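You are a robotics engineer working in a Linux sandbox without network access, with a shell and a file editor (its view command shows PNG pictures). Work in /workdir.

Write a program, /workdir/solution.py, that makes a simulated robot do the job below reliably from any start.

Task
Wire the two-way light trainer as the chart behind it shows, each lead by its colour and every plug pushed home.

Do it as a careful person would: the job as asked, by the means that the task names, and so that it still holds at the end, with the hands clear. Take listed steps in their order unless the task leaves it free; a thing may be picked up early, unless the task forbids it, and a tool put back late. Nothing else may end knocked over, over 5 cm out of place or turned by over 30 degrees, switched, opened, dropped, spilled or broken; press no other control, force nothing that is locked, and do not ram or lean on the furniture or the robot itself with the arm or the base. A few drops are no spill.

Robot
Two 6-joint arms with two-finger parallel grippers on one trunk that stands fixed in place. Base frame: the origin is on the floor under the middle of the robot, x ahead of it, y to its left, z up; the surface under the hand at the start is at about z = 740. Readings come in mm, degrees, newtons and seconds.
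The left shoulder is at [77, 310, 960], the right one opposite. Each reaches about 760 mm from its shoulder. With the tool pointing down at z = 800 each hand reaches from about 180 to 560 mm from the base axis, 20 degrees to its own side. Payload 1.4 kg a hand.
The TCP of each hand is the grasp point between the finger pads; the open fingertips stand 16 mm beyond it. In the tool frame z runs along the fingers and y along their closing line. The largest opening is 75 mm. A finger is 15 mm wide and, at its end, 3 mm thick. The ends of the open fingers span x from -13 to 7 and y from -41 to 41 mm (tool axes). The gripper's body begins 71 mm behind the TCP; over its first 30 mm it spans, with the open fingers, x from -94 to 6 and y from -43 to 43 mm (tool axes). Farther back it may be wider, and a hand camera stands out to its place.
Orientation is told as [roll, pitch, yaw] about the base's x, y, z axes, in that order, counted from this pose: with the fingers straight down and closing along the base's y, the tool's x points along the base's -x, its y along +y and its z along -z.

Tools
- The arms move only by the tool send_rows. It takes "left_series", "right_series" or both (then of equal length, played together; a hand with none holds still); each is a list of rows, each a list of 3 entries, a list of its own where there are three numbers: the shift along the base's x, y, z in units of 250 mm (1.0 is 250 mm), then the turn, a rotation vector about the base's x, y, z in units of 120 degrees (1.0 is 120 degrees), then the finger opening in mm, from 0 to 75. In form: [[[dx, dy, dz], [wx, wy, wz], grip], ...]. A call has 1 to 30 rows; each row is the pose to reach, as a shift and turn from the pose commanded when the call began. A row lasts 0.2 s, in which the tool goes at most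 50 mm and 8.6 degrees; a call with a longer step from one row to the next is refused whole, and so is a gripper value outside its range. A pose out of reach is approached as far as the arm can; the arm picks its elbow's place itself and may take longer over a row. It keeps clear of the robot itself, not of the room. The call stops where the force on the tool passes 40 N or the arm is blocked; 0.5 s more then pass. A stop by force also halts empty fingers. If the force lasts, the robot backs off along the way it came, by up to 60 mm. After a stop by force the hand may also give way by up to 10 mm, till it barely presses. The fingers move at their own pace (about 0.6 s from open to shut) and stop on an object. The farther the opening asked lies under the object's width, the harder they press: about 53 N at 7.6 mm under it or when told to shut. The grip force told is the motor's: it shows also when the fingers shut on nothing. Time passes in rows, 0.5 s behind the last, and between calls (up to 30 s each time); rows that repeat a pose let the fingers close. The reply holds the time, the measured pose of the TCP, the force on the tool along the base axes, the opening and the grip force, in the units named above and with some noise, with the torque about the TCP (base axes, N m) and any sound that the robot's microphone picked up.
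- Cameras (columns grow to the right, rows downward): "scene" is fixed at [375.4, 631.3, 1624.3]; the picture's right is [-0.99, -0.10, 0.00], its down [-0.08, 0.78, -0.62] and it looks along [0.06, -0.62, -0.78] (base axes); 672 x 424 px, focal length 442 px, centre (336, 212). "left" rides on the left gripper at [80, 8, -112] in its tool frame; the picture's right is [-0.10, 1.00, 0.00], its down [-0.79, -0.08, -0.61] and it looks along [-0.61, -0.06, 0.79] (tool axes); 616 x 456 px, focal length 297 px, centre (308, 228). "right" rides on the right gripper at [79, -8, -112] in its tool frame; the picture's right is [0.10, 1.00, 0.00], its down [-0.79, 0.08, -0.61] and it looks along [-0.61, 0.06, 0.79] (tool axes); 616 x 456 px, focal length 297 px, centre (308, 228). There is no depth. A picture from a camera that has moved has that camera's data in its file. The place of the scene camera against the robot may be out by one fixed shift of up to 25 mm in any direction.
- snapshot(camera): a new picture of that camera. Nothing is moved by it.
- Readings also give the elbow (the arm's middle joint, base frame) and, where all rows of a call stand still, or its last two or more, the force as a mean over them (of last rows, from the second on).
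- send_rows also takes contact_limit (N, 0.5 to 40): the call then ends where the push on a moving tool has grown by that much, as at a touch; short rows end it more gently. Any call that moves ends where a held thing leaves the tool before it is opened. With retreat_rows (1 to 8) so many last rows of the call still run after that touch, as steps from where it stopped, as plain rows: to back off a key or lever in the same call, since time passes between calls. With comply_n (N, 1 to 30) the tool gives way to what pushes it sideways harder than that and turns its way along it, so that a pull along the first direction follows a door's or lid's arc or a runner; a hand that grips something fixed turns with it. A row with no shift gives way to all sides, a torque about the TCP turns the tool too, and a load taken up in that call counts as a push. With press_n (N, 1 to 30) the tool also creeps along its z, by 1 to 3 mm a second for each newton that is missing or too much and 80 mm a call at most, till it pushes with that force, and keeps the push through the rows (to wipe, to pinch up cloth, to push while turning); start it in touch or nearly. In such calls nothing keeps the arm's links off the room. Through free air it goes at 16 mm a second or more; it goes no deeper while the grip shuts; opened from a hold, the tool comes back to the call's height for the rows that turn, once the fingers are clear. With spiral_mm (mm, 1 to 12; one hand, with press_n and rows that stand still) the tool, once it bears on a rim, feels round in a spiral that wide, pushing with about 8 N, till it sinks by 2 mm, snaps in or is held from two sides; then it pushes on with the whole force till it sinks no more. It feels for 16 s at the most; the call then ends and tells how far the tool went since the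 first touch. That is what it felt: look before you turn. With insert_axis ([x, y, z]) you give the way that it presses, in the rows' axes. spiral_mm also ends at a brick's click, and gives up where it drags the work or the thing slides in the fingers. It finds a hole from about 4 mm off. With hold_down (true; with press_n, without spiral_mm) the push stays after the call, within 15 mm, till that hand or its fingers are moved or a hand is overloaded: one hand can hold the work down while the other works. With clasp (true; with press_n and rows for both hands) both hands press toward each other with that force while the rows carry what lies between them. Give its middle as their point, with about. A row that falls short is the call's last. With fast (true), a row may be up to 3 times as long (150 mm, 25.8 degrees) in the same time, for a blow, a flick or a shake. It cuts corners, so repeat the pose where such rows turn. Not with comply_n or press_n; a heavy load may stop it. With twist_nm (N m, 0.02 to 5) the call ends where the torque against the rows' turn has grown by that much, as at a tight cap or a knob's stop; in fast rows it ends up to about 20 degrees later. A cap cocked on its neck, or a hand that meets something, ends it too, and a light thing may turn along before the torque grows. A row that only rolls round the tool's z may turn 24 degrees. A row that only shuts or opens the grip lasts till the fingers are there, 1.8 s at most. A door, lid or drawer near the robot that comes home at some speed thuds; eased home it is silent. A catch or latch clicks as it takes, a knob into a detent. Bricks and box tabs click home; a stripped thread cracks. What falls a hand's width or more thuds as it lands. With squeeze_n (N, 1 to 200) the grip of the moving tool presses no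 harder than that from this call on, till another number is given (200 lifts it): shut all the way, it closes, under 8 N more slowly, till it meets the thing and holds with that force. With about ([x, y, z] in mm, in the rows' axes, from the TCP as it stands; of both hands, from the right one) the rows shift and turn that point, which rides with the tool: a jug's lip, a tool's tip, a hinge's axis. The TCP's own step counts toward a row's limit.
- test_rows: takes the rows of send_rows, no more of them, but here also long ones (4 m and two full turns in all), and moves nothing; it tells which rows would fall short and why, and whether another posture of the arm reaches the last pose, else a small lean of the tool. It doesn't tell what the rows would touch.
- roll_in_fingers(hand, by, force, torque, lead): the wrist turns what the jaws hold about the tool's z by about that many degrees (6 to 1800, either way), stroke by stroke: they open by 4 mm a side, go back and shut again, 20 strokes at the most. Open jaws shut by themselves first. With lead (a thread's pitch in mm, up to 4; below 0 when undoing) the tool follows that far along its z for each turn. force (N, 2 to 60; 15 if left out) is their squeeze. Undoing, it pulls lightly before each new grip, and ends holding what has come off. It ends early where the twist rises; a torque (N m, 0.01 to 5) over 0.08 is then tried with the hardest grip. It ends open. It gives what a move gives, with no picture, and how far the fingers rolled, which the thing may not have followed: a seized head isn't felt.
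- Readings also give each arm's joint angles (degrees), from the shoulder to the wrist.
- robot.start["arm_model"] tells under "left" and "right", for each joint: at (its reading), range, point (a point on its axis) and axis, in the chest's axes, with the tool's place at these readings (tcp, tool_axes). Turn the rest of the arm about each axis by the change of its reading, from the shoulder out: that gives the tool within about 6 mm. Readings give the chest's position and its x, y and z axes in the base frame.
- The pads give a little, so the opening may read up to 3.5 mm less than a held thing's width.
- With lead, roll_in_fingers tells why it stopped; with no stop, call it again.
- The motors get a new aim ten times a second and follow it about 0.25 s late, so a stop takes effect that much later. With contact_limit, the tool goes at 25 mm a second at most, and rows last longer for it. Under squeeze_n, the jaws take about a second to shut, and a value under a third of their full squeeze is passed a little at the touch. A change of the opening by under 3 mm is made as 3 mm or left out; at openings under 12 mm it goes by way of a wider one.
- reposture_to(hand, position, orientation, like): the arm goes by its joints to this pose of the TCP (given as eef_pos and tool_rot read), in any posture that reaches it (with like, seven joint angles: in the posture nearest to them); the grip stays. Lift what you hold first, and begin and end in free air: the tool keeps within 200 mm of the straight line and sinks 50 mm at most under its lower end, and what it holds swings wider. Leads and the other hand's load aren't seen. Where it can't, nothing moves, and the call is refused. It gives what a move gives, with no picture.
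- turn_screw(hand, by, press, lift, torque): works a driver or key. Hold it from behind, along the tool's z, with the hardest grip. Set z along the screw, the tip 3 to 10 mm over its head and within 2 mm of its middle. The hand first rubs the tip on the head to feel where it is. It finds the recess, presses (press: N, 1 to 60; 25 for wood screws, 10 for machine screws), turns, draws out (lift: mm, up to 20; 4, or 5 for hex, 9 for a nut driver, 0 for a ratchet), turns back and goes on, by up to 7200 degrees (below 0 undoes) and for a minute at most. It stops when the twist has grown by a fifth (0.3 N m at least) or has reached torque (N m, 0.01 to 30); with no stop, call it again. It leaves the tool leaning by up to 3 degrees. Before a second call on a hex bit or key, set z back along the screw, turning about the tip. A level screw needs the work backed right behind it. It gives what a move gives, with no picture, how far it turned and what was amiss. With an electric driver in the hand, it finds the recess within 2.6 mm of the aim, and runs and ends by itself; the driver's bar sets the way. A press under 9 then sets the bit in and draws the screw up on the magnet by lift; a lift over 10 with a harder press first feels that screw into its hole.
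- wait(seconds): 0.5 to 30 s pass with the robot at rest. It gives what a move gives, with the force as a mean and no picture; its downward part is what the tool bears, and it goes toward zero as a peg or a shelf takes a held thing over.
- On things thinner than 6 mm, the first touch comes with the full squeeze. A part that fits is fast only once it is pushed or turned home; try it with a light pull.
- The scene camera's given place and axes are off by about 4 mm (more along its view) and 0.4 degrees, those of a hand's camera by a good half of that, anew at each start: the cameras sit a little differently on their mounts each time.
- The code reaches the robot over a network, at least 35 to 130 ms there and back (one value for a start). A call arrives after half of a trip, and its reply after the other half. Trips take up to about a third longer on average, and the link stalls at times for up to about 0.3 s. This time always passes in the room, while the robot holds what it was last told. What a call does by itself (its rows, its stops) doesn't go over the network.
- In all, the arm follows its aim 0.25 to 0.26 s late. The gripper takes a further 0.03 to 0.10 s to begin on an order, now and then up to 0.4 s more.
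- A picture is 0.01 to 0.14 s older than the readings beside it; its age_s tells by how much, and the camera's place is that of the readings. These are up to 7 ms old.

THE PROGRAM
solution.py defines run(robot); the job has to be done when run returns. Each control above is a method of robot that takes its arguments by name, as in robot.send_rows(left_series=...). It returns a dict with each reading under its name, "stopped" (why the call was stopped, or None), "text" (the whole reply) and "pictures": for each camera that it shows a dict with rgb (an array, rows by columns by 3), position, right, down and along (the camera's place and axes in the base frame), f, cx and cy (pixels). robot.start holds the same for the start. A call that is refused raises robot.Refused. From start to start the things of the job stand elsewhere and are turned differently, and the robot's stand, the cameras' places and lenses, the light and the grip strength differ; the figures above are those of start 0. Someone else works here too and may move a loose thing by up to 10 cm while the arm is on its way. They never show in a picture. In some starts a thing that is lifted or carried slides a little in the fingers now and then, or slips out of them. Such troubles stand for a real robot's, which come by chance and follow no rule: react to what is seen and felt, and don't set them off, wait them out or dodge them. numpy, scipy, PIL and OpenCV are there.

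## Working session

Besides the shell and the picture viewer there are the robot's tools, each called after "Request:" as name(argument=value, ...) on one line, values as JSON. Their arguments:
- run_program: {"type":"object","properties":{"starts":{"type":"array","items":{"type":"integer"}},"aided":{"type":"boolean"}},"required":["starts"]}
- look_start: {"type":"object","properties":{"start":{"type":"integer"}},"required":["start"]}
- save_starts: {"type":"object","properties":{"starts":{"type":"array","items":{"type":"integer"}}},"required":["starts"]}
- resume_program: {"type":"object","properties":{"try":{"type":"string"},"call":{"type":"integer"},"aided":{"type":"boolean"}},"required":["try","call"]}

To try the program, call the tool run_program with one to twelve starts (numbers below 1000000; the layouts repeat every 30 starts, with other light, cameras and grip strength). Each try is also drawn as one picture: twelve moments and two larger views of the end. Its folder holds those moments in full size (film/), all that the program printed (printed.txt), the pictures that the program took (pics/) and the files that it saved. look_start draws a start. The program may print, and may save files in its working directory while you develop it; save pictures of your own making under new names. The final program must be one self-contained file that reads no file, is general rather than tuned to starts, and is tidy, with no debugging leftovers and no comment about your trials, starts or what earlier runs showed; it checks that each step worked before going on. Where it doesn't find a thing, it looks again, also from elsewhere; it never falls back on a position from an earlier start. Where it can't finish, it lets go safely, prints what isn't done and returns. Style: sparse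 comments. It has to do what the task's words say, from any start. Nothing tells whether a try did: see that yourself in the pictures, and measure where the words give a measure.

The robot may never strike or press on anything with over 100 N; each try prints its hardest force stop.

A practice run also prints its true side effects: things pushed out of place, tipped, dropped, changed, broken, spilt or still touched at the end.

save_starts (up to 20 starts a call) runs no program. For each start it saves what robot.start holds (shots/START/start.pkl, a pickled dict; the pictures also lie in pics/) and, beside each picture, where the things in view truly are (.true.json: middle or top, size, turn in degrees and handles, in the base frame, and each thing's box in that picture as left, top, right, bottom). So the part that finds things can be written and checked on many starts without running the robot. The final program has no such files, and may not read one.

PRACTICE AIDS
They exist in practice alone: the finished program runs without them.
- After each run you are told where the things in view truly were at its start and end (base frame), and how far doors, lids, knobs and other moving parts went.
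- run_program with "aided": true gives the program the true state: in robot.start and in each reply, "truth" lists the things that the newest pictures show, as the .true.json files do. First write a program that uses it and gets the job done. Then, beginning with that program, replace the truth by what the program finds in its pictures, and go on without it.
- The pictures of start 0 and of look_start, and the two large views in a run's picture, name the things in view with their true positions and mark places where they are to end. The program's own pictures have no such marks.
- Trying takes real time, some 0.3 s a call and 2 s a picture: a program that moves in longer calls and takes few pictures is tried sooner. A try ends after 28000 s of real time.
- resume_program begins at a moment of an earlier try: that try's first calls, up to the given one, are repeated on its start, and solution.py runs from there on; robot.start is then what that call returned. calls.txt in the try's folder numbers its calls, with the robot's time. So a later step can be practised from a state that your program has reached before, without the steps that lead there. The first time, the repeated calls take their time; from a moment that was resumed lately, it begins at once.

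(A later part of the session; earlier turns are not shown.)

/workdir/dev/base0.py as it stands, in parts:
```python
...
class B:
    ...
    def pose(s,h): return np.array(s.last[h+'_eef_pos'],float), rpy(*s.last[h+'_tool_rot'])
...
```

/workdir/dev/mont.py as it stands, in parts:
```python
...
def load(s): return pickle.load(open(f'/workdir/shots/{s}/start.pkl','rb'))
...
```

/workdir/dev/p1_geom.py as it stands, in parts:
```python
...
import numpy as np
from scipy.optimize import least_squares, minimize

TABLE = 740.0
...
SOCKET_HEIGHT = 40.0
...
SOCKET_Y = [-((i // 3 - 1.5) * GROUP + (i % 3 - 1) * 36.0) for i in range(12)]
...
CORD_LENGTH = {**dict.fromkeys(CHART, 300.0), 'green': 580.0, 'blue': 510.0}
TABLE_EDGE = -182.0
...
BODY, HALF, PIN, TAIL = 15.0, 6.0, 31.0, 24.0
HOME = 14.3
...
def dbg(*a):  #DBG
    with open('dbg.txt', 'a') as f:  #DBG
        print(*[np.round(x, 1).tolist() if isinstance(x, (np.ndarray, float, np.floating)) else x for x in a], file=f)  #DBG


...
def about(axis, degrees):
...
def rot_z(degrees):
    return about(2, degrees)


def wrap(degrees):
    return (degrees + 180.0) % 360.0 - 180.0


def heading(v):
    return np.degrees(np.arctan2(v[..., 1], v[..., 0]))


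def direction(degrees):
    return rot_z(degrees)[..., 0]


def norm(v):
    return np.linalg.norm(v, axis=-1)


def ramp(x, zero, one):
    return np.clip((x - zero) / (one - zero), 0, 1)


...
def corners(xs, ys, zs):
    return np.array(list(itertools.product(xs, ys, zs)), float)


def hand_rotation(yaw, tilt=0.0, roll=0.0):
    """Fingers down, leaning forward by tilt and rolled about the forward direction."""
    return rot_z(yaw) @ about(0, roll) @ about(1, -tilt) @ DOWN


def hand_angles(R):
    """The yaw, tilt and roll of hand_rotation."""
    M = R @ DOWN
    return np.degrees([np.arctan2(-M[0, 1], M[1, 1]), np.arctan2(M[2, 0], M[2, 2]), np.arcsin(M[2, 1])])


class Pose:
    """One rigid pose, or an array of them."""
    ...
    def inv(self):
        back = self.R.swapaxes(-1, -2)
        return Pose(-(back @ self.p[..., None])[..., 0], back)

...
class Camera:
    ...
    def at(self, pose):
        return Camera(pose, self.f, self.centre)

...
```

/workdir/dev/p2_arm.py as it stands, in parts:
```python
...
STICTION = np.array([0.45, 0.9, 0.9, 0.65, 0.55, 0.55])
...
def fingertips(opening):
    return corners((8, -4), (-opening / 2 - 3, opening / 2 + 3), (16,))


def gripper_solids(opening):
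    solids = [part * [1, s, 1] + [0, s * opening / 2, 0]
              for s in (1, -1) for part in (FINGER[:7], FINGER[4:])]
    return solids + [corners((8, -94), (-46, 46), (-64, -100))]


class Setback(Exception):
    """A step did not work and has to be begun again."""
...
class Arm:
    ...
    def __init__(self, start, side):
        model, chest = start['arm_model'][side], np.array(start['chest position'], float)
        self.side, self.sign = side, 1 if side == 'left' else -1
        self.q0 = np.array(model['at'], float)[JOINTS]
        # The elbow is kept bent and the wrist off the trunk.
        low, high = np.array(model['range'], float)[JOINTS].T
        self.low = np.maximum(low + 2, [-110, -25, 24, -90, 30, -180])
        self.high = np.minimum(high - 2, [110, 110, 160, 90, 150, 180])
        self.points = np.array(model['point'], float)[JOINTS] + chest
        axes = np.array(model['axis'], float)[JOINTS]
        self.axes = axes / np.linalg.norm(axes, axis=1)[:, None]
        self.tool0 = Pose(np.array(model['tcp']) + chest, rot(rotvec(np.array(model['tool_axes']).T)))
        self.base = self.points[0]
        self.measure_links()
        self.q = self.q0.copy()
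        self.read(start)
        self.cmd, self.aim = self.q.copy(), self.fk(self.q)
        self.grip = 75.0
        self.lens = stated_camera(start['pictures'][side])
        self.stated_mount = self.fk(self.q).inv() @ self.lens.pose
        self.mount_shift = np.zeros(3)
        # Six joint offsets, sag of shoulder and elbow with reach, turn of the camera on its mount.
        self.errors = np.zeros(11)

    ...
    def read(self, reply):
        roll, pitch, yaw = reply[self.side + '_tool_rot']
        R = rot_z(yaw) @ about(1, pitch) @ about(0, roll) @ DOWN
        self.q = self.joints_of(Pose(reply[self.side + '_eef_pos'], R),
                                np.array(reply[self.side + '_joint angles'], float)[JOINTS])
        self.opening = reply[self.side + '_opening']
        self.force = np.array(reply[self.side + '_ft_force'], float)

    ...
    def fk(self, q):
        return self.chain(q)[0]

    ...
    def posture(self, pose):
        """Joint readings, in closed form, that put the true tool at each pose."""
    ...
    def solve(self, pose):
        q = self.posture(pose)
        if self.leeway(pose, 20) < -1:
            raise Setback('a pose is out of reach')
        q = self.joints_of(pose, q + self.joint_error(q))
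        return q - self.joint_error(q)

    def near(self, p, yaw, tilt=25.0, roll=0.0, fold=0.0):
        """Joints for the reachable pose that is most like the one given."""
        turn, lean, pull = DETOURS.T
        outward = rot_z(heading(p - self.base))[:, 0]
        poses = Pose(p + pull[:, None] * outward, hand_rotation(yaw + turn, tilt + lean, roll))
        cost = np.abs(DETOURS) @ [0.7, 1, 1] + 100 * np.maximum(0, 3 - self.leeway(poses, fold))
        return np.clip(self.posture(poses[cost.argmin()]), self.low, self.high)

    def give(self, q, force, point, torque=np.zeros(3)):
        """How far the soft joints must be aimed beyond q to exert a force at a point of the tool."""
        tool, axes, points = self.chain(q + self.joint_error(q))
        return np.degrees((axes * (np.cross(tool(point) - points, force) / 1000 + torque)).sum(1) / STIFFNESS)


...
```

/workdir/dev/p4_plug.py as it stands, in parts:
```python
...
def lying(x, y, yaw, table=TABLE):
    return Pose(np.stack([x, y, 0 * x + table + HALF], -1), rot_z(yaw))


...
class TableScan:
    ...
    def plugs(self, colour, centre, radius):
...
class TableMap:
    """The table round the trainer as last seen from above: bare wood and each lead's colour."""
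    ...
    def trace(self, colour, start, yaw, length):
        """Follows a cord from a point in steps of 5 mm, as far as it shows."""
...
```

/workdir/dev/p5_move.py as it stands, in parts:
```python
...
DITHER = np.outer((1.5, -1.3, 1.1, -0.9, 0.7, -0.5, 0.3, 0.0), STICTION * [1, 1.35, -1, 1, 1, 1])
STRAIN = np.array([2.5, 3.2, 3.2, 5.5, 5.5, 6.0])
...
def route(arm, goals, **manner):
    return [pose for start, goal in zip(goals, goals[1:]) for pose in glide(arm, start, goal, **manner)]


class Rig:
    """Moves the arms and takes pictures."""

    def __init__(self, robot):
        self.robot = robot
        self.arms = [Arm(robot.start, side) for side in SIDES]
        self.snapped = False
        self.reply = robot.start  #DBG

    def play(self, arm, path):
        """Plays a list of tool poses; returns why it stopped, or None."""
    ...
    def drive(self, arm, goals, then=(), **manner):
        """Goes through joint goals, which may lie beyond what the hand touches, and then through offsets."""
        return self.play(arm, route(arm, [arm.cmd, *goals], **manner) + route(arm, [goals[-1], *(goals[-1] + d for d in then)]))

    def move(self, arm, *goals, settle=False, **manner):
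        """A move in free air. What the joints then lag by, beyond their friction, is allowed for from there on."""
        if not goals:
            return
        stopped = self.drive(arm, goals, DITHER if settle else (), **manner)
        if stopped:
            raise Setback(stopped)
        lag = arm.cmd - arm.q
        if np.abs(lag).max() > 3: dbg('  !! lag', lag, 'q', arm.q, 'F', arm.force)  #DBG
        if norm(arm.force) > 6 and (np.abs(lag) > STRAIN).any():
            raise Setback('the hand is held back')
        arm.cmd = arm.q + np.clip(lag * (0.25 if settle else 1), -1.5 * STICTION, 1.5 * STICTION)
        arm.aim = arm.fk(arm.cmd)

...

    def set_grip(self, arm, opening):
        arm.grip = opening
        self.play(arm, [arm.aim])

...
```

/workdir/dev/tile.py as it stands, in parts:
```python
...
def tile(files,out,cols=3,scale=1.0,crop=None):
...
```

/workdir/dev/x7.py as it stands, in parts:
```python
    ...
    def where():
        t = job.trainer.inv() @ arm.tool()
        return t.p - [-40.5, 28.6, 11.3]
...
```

```bash
cd /workdir/dev && python3 - <<'EOF'
s=open('p1_geom.py').read()
s=s.replace("from scipy.optimize import least_squares, minimize\n","from scipy.ndimage import uniform_filter1d\nfrom scipy.optimize import least_squares, minimize\n")
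open('p1_geom.py','w').write(s)
s=open('p2_arm.py').read()
s=s.replace("        self.grip = 75.0\n","        self.grip, self.load = 75.0, 0.0\n")
s=s.replace('''    def give(self''','''    def over(self, tool, height, fold=0.0):
        return self.near(np.r_[tool.p[:2], height], *hand_angles(tool.R), fold)

    def give(self''')
open('p2_arm.py','w').write(s)
s=open('p5_move.py').read()
s=s.replace('''class Rig:''','''def evenly(goals):
    """Joint goals along the same way, smoothed so that a dangling plug does not start to swing."""
    way = np.r_[0, np.cumsum(norm(np.diff(goals, axis=0)) + 1e-6)]
    steps = np.linspace(0, way[-1], int(np.clip(way[-1] / 2.5, 8, 25)))
    path = np.array([np.interp(steps, way, angles) for angles in np.transpose(goals)]).T
    return uniform_filter1d(np.pad(path, ((3, 3), (0, 0)), 'edge'), 6, axis=0, mode='nearest')[1:]


class Rig:''')
a=s.index("    def move(self"); b=s.index("    def set_grip")
s=s[:a]+'''    def held_back(self, arm, force):
        return (norm(arm.force) > force and (np.abs(arm.cmd - arm.q) > STRAIN).any()
                or norm(arm.aim.p - arm.fk(arm.q).p) > 32)

    def move(self, arm, *goals, settle=False, **manner):
        """A move in free air. What the joints then lag by, beyond their friction, is allowed for from there on."""
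        if not goals:
            return
        stopped = self.drive(arm, goals, DITHER if settle else (), **manner)
        if stopped:
            raise Setback(stopped)
        lag = arm.cmd - arm.q
        if np.abs(lag).max() > 3: dbg('  !! lag', lag, 'q', arm.q, 'F', arm.force)  #DBG
        if self.held_back(arm, 6):
            self.drive(arm, [arm.q])
            raise Setback('the hand is held back')
        arm.cmd = arm.q + np.clip(lag * (0.25 if settle else 1), -1.5 * STICTION, 1.5 * STICTION)
        arm.aim = arm.fk(arm.cmd)

    def line_up(self, arm, tool, point, axis, within):
        """Settles on a pose till a point of the tool is that near to its place, seen along an axis."""
        for i in range(4):
            self.move(arm, arm.solve(tool), settle=True, step=20)
            if norm(np.cross(arm.tool()(point) - tool(point), axis)) < within:
                break
        dbg('    lined', i + 1, arm.tool()(point) - tool(point))  #DBG

    def tow(self, arm, *goals):
        """Moves what is held in short stages, and backs off if a lead holds it back."""
        path = route(arm, [arm.cmd, *goals], step=29)
        while path:
            back, count = arm.cmd, 2 + sum(norm(pose.p - arm.aim.p) < 62 for pose in path[2:5])
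            stopped, path = self.play(arm, path[:count]), path[count:]
            self.check_held(arm)
            if stopped or self.held_back(arm, 4):
                dbg('  !! caught', arm.cmd - arm.q, 'F', arm.force)  #DBG
                self.drive(arm, [back])
                raise Setback('a lead is caught')

    def holding(self, arm):
        return arm.grip == 0 and arm.opening > arm.load

    def check_held(self, arm):
        if not self.holding(arm):
            raise Setback('the fingers are empty')

'''+s[b:]
open('p5_move.py','w').write(s)
EOF
cat > p6_plan.py <<'EOF'


OPEN, SHUT, PINCH = 26.0, 11.2, 18.0
STANDOFF = 14.0
FLEX = 0.4
RELAY = 25.0
FOLD = 17.0
LANE = -115.0
# A short lead hangs this far below the hand that holds one of its plugs.
HANG = 368.0
ALOFT = TABLE + HANG + 70
CAMERA_SOLID = corners((60, 100), (-30, 30), (-92, -135))
MOTOR_SOLID = corners((5, -90), (-55, 55), (-100, -200))
# Room that is better left alone: the chart behind the trainer and the bench to its sides.
SOFT_SOLIDS = [corners((200, 450), (-330, 330), (-40, 300)), corners((-190, 450), (540, 900), (-40, 30)),
               corners((-190, 450), (-900, -560), (-40, 30))]

Plan = collections.namedtuple('Plan', 'cost risk arm target tool turn tilt roll skew direct', defaults=[None] * 8)
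Tug = collections.namedtuple('Tug', 'cost arm target tool goal roll skew', defaults=[None] * 4 + [0, 0])


def hand_points(opening):
    return np.unique([a + (b - a) * s for solid in gripper_solids(opening) + [CAMERA_SOLID, MOTOR_SOLID]
                      for a, b in itertools.combinations(solid, 2) if norm(a - b) > 10
                      for s in (0, 0.25, 0.5, 0.75, 1)], axis=0)


def clearance(tools, points, solids):
    points = tools(points).astype(np.float32)
    low, high, least = points.min(1), points.max(1), np.full(len(points), 99.0)
    for solid in solids:
        a, b = np.float32(solid.min(0)), np.float32(solid.max(0))
        close = ((low < b + 15) & (high > a - 15)).all(1)
        gap = np.maximum(a - points[close], points[close] - b)
        least[close] = np.minimum(least[close], (norm(np.maximum(gap, 0)) + np.minimum(gap.max(-1), 0)).min(-1))
    return least


def grasp_poses(turn, tilt, roll, along, opening):
    """Tool poses in the frame of a lying plug, with the fingertips on the table."""
    R = hand_rotation(0, tilt, roll)
    z = -HALF - (R @ fingertips(opening).T)[..., 2, :].min(-1)
    hand = Pose(np.stack([-(R @ [2, 0, 16])[..., 0], -z * R[..., 2, 1] / R[..., 1, 1], z], -1), R)
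    return Pose(np.multiply.outer(along, [1, 0, 0]), rot_z(turn)) @ hand


def at_socket(socket, depth, R=np.eye(3), offset=(0, 0)):
    """A plug's pose in the trainer frame, with the tip of its pin at that depth."""
    return Pose([depth, SOCKET_Y[socket] + offset[0], offset[1]], R) @ Pose([-PIN, 0, 0])


def cord_root(socket):
    return np.array([-50.0, SOCKET_Y[socket], 0])


def spots_at(points, yaw):
    """Poses of lying plugs in the trainer frame."""
    return lying(points[..., 0], points[..., 1], yaw, -SOCKET_HEIGHT)


def aloft(arm, points, height=ALOFT):
    """Tool poses, high up, from which a held lead hangs over these points."""
    way = (points - arm.base) * [1, 1, 0]
    yaw = heading(way)
    return Pose(points * [1, 1, 0] + 22 * direction(yaw) + [0, 0, height],
                hand_rotation(yaw, np.interp(norm(way), (280, 600), (47, 77))))


class Planner:
    """Chooses arms, grasps and places to lay a plug down. Costs are on one scale; 30 is a doubtful step."""

    def __init__(self, calibration, seated):
        self.calibration, self.seated = calibration, seated
        self.arms, self.table, self.failures = calibration.arms, TableMap(), []
        self.turn, self.skew, self.roll, self.tilt, self.along = np.array(list(itertools.product(
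            (0, 180), (0, 10, -10, 20, -20, 30, -30), (0, 8, -8, 16, -16), (25, 16, 34, 6), (-3, -7))), float).T
        self.grasps = grasp_poses(self.turn + self.skew, self.tilt, self.roll, self.along, OPEN)
        self.holds = grasp_poses(0, self.tilt[:8], 0, self.along[:8], SHUT)
        self.style = (0.2 * np.abs(self.tilt - 25) + 0.2 * np.abs(self.roll) + self.roll ** 2 / 50 + self.turn / 40
                      + 0.1 * np.abs(self.skew) + self.skew ** 2 / 100 - 0.3 * (self.along + 3))
        self.open_hand, self.shut_hand = hand_points(OPEN), hand_points(SHUT)

    @property
    def trainer(self):
        return self.calibration.trainer

    def solids(self):
        return TRAINER_SOLIDS + [corners((-44, 0), SOCKET_Y[s] + np.array([-7, 7]), (-7, 7)) for s in self.seated]

    def table_cost(self, arm, tools):
        """The cost of putting the open hand at each of these poses; infinite where it cannot go."""
        leeway = np.minimum(arm.leeway(tools), arm.leeway(tools.moved([0, 0, 25])))
        cost, reached = np.full(len(leeway), np.inf), leeway > 1
        if reached.any():
            local = self.trainer.inv() @ tools[reached]
            cords = [corners((-80, -44), SOCKET_Y[s] + np.array([-15, 15]), (-30, 4)) for s in self.seated]
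            hard = clearance(local, self.open_hand, self.solids())
            soft = clearance(local, self.open_hand, SOFT_SOLIDS + cords)
            cost[reached] = np.where(hard < 3, np.inf, 5 * ramp(leeway[reached], 10, 0) + 12 * ramp(hard, 14, 3)
                                     + 15 * ramp(soft, 5, -30))
        return cost

    def socket_cost(self, arm, holds, socket):
        """For each way of holding a plug, the cost of pushing it home and the best roll about its pin."""
        rolls, costs = np.array([0, 12, -12]), []
        for roll in rolls:
            home, before = [at_socket(socket, depth, about(0, roll)) @ holds for depth in (HOME, -STANDOFF)]
            leeway = np.minimum(arm.leeway(self.trainer @ home, FOLD + 4), arm.leeway(self.trainer @ before, FOLD - 7) + 7)
            room = clearance(home, self.shut_hand, TRAINER_SOLIDS)
            costs.append(np.where((leeway < 10) | (room < 0), np.inf,
                                  abs(roll) / 4 + 8 * ramp(leeway, 25, 10) + 10 * ramp(room, 4, 0)))
        return np.min(costs, 0), rolls[np.argmin(costs, 0)]

    def past_failures(self, point, skew=0, roll=0):
        return sum(8 + 12 * ramp(np.abs(skew - failed.skew) + np.abs(roll - failed.roll), 25, 0)
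                   for failed in self.failures if norm(failed.target.p - point) < 15)

    def pick(self, plug, socket):
        """The best way to pick a plug up: straight for its socket, or else to lay it down better."""
        tools, best = plug @ self.grasps, Plan(np.inf, np.inf)
        style = self.style + self.past_failures(plug.p, self.skew, self.roll)
        for arm in self.arms:
            onward = np.minimum(np.resize(self.socket_cost(arm, self.holds, socket)[0], len(style)) + self.turn, RELAY)
            cost = style + onward + 1e4 * (arm.leeway(tools) < 1)
            for batch in np.array_split(np.argsort(cost), 20):
                if cost[batch[0]] > min(best.cost, 1e3):
                    break
                total = cost[batch] + self.table_cost(arm, tools[batch])
                if total.min() < best.cost:
                    i = batch[total.argmin()]
                    best = Plan(total.min(), total.min() - onward[i], arm, plug, tools[i], self.turn[i], self.tilt[i],
                                self.roll[i], self.skew[i], onward[i] < RELAY)
        return best

    def best_spots(self, spots, cost, colour, socket, doubt=0.0):
        """Which of these places suit a plug that is to be taken on to a socket; returns them with their costs."""
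        footprint = spots(corners(np.linspace(-20 - doubt, 26 + doubt, 18), np.linspace(-18 - doubt, 18 + doubt, 16), (0,)))
        bare = np.minimum(self.table.at('wood', footprint) + self.table.at(colour, footprint), 1).mean(1)
        cost, tools = cost + 80 * (1 - bare), self.trainer @ spots @ self.grasps[0]
        takers = [(arm, min(self.socket_cost(arm, self.holds[:1], socket)[0][0], RELAY)) for arm in self.arms]
        best = np.argsort(cost + np.min([extra + 45 * (arm.leeway(tools) < 1) for arm, extra in takers], 0))[:200]
        return best, cost[best] + np.min([extra + np.minimum(self.table_cost(arm, tools[best]), 45)
                                          for arm, extra in takers], 0)

    def resting_place(self, arm, hold, colour, socket, anchor, nearby):
        """Where to lay a held plug so that some arm can take it from there to its socket."""
        grid = corners(np.arange(-140, -50, 12), np.arange(-378, 379, 18), np.arange(-120, 121, 20))
        spots = spots_at(grid, grid[:, 2])
        cord, tools = spots([[-55, 0, 0]])[:, 0], self.trainer @ spots @ hold
        cost = (0.02 * np.abs(grid[:, 2]) + 0.01 * np.abs(grid[:, 1] - SOCKET_Y[socket]) + 10 * ramp(cord[:, 0], -165, -200)
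                + 1e3 * (arm.leeway(tools) < 1))
        if anchor is not None:
            cost += np.maximum(0, norm(cord - cord_root(anchor)) + 130 - CORD_LENGTH[colour]) / 2
        if nearby:
            cost += 0.15 * np.abs(norm((tools.p - arm.tool().p)[:, :2]) - 45)
        best, cost = self.best_spots(spots, cost, colour, socket)
        cost += self.table_cost(arm, tools[best])
        if cost.min() > 500:
            raise Setback('there is no place to lay the plug down')
        dbg('  rest', cost.min(), grid[best[cost.argmin()]])  #DBG
        return self.trainer @ spots[best[cost.argmin()]]

    def landing(self, arm, colour, y, socket):
        """Where to let the dangling twin come down while the held plug is brought to y; returns the cost too."""
        grid = corners(np.arange(-146, -60, 8), np.r_[-230:-109:10, 110:231:10], (0,))
        spots = spots_at(grid + [0, y, 0], heading(grid - [LANE, 0, 0]))
        cost = (20 * (grid[:, 1] * (SOCKET_Y[socket] - y) < 0) + 0.06 * (230 - np.abs(grid[:, 1]))
                + 10 * ramp(grid[:, 0], -120, -150)
                + 1e3 * (arm.leeway(aloft(arm, (self.trainer @ spots @ Pose([PIN, 0, 0])).p)) < 2))
        best, cost = self.best_spots(spots, cost, colour, socket, 12)
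        return cost.min(), self.trainer @ spots[best[cost.argmin()]]

    def traces(self, colour, anchor, plug):
        """The cord of a free plug on the map: points from the plug's end on, and the length of cord up to each."""
        if plug is not None:
            path = self.table.trace(colour, plug([-TAIL, 0, 0]), plug.yaw + 180, 270)
            yield path, 5.0 * np.arange(len(path))
        if anchor is not None:
            path = self.table.trace(colour, cord_root(anchor), 180, CORD_LENGTH[colour])
            yield path[::-1], CORD_LENGTH[colour] - 10 - 5.0 * np.arange(len(path))[::-1]

    def pinches(self, colour, anchor, path, lengths):
        """The clearest points of a traced cord, each with the best way to pinch it."""
        cords, lengths = spots_at(path[2:-2], heading(path[:-4] - path[4:]))[::3], lengths[2:-2:3]
        core, flanks = [cords(corners(np.arange(-12, 13, 2), ys, (0,))) for ys in ((0,), (-13, -10, -7, 7, 10, 13))]
        raised = (anchor is not None) & (CORD_LENGTH[colour] - lengths < 105)
        costs = (30 * (1 - self.table.at(colour, core).mean(1)) + 90 * (1 - self.table.at('wood', flanks).mean(1))
                 + lengths / 20 + 1e3 * (raised | (lengths < 20)) + [self.past_failures(p) for p in self.trainer(cords.p)])
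        turn, skew, tilt = corners((0, 180), (0, 25, -25), (8, 22)).T
        grasps = grasp_poses(turn + skew, tilt, 0, 0 * turn, PINCH)
        for i in np.argsort(costs)[:8]:
            tools = self.trainer @ cords[i] @ grasps
            for arm in self.arms:
                cost = costs[i] + self.table_cost(arm, tools) + np.abs(skew) / 5
                if cost.min() < 100:
                    yield Tug(cost.min(), arm, self.trainer @ cords[i], tools[cost.argmin()]), lengths[i]

    def drag(self, pinch, length, end, colour, socket, anchor):
        """Adds to a pinch the goal that leaves the trailing plug, now at end, in the best place."""
        start = self.trainer.inv()(pinch.target.p)
        turn, far, _ = corners(np.arange(0, 360, 12), np.arange(30, 331, 20), (0,)).T
        shifts = far[:, None] * direction(turn)
        goals = start + shifts
        pull = (goals - end) * [1, 1, 0]
        moved = norm(pull) - length - TAIL
        line = end + np.linspace(0.1, 1, 16)[:, None, None] * pull
        barred = (((line[..., 0] > -4) & (line[..., 0] < 106) & (np.abs(line[..., 1]) < 275)).any(0) | (moved < 35)
                  | (goals[:, 0] < TABLE_EDGE + 12) | (goals[:, 0] > 160) | (np.abs(goals[:, 1]) > 490))
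        if anchor is not None:
            barred |= norm(goals - cord_root(anchor)) > CORD_LENGTH[colour] - length - 30
        tools = Pose(pinch.tool.p + shifts @ self.trainer.R.T + [0, 0, 10], np.tile(pinch.tool.R, (len(far), 1, 1)))
        cost = (0.12 * np.abs(wrap(heading(pull) - heading(start - end))) + far / 50
                + 1e3 * (barred | (pinch.arm.leeway(tools) < 1)))
        best, cost = self.best_spots(spots_at(end + moved[:, None] * direction(heading(pull)), heading(-pull)),
                                     cost, colour, socket, 6)
        halfway = tools[best].moved((pinch.tool.p - tools[best].p) / 2 + [0, 0, 20])
        cost += (self.table_cost(pinch.arm, tools[best]) + self.table_cost(pinch.arm, halfway)) / 3
        return pinch._replace(cost=pinch.cost + cost.min(), goal=tools[best[cost.argmin()]])

    def tug(self, colour, socket, anchor, plug):
        """The best way to draw a plug into the open by its cord."""
        best, plug = Tug(500), plug and self.trainer.inv() @ plug
        for path, lengths in self.traces(colour, anchor, plug):
            if len(path) > 6:
                end = plug.p if plug else np.r_[path[0], 0] + (lengths[0] + TAIL) * direction(heading(path[0] - path[4]))
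                for pinch, length in sorted(self.pinches(colour, anchor, path, lengths), key=lambda p: p[0].cost):
                    if pinch.cost < best.cost:
                        best = min(best, self.drag(pinch, length, end, colour, socket, anchor), key=lambda t: t.cost)
        return best


class Approach:
    """A held plug in front of its socket."""

    def __init__(self, arm, frame, hold, socket, roll):
        self.arm, self.frame, self.hold, self.socket, self.roll = arm, frame, hold, socket, roll

    @property
    def pin(self):
        return self.hold.inv()([PIN, 0, 0])

    def tool(self, depth, offset=(0, 0)):
        return self.frame @ at_socket(self.socket, depth, about(0, self.roll), offset) @ self.hold

    def aim(self, depth, force=0.0, offset=(0, 0), torque=(0, 0)):
        """Joint goal that pushes with a force; it bears down a little, as the tip rises under load."""
        q = self.arm.solve(self.tool(depth, offset))
        return q + self.arm.give(q, self.frame.R @ [force, 0, -0.15 * force], self.pin, self.frame.R @ [0, *torque])

    def push(self, force, torque=(0, 0)):
        return self.aim(HOME + FLEX * force, force, torque=torque)

    def tip(self):
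        return (self.frame.inv() @ self.arm.tool())(self.pin) - [0, SOCKET_Y[self.socket], 0]

    def most_force(self):
        """The hardest push that the wrist bears in this posture."""
        return min(30, 26 / np.abs(self.aim(HOME, 1) - self.aim(HOME)).max())
EOF
```

```text
(no output)
```

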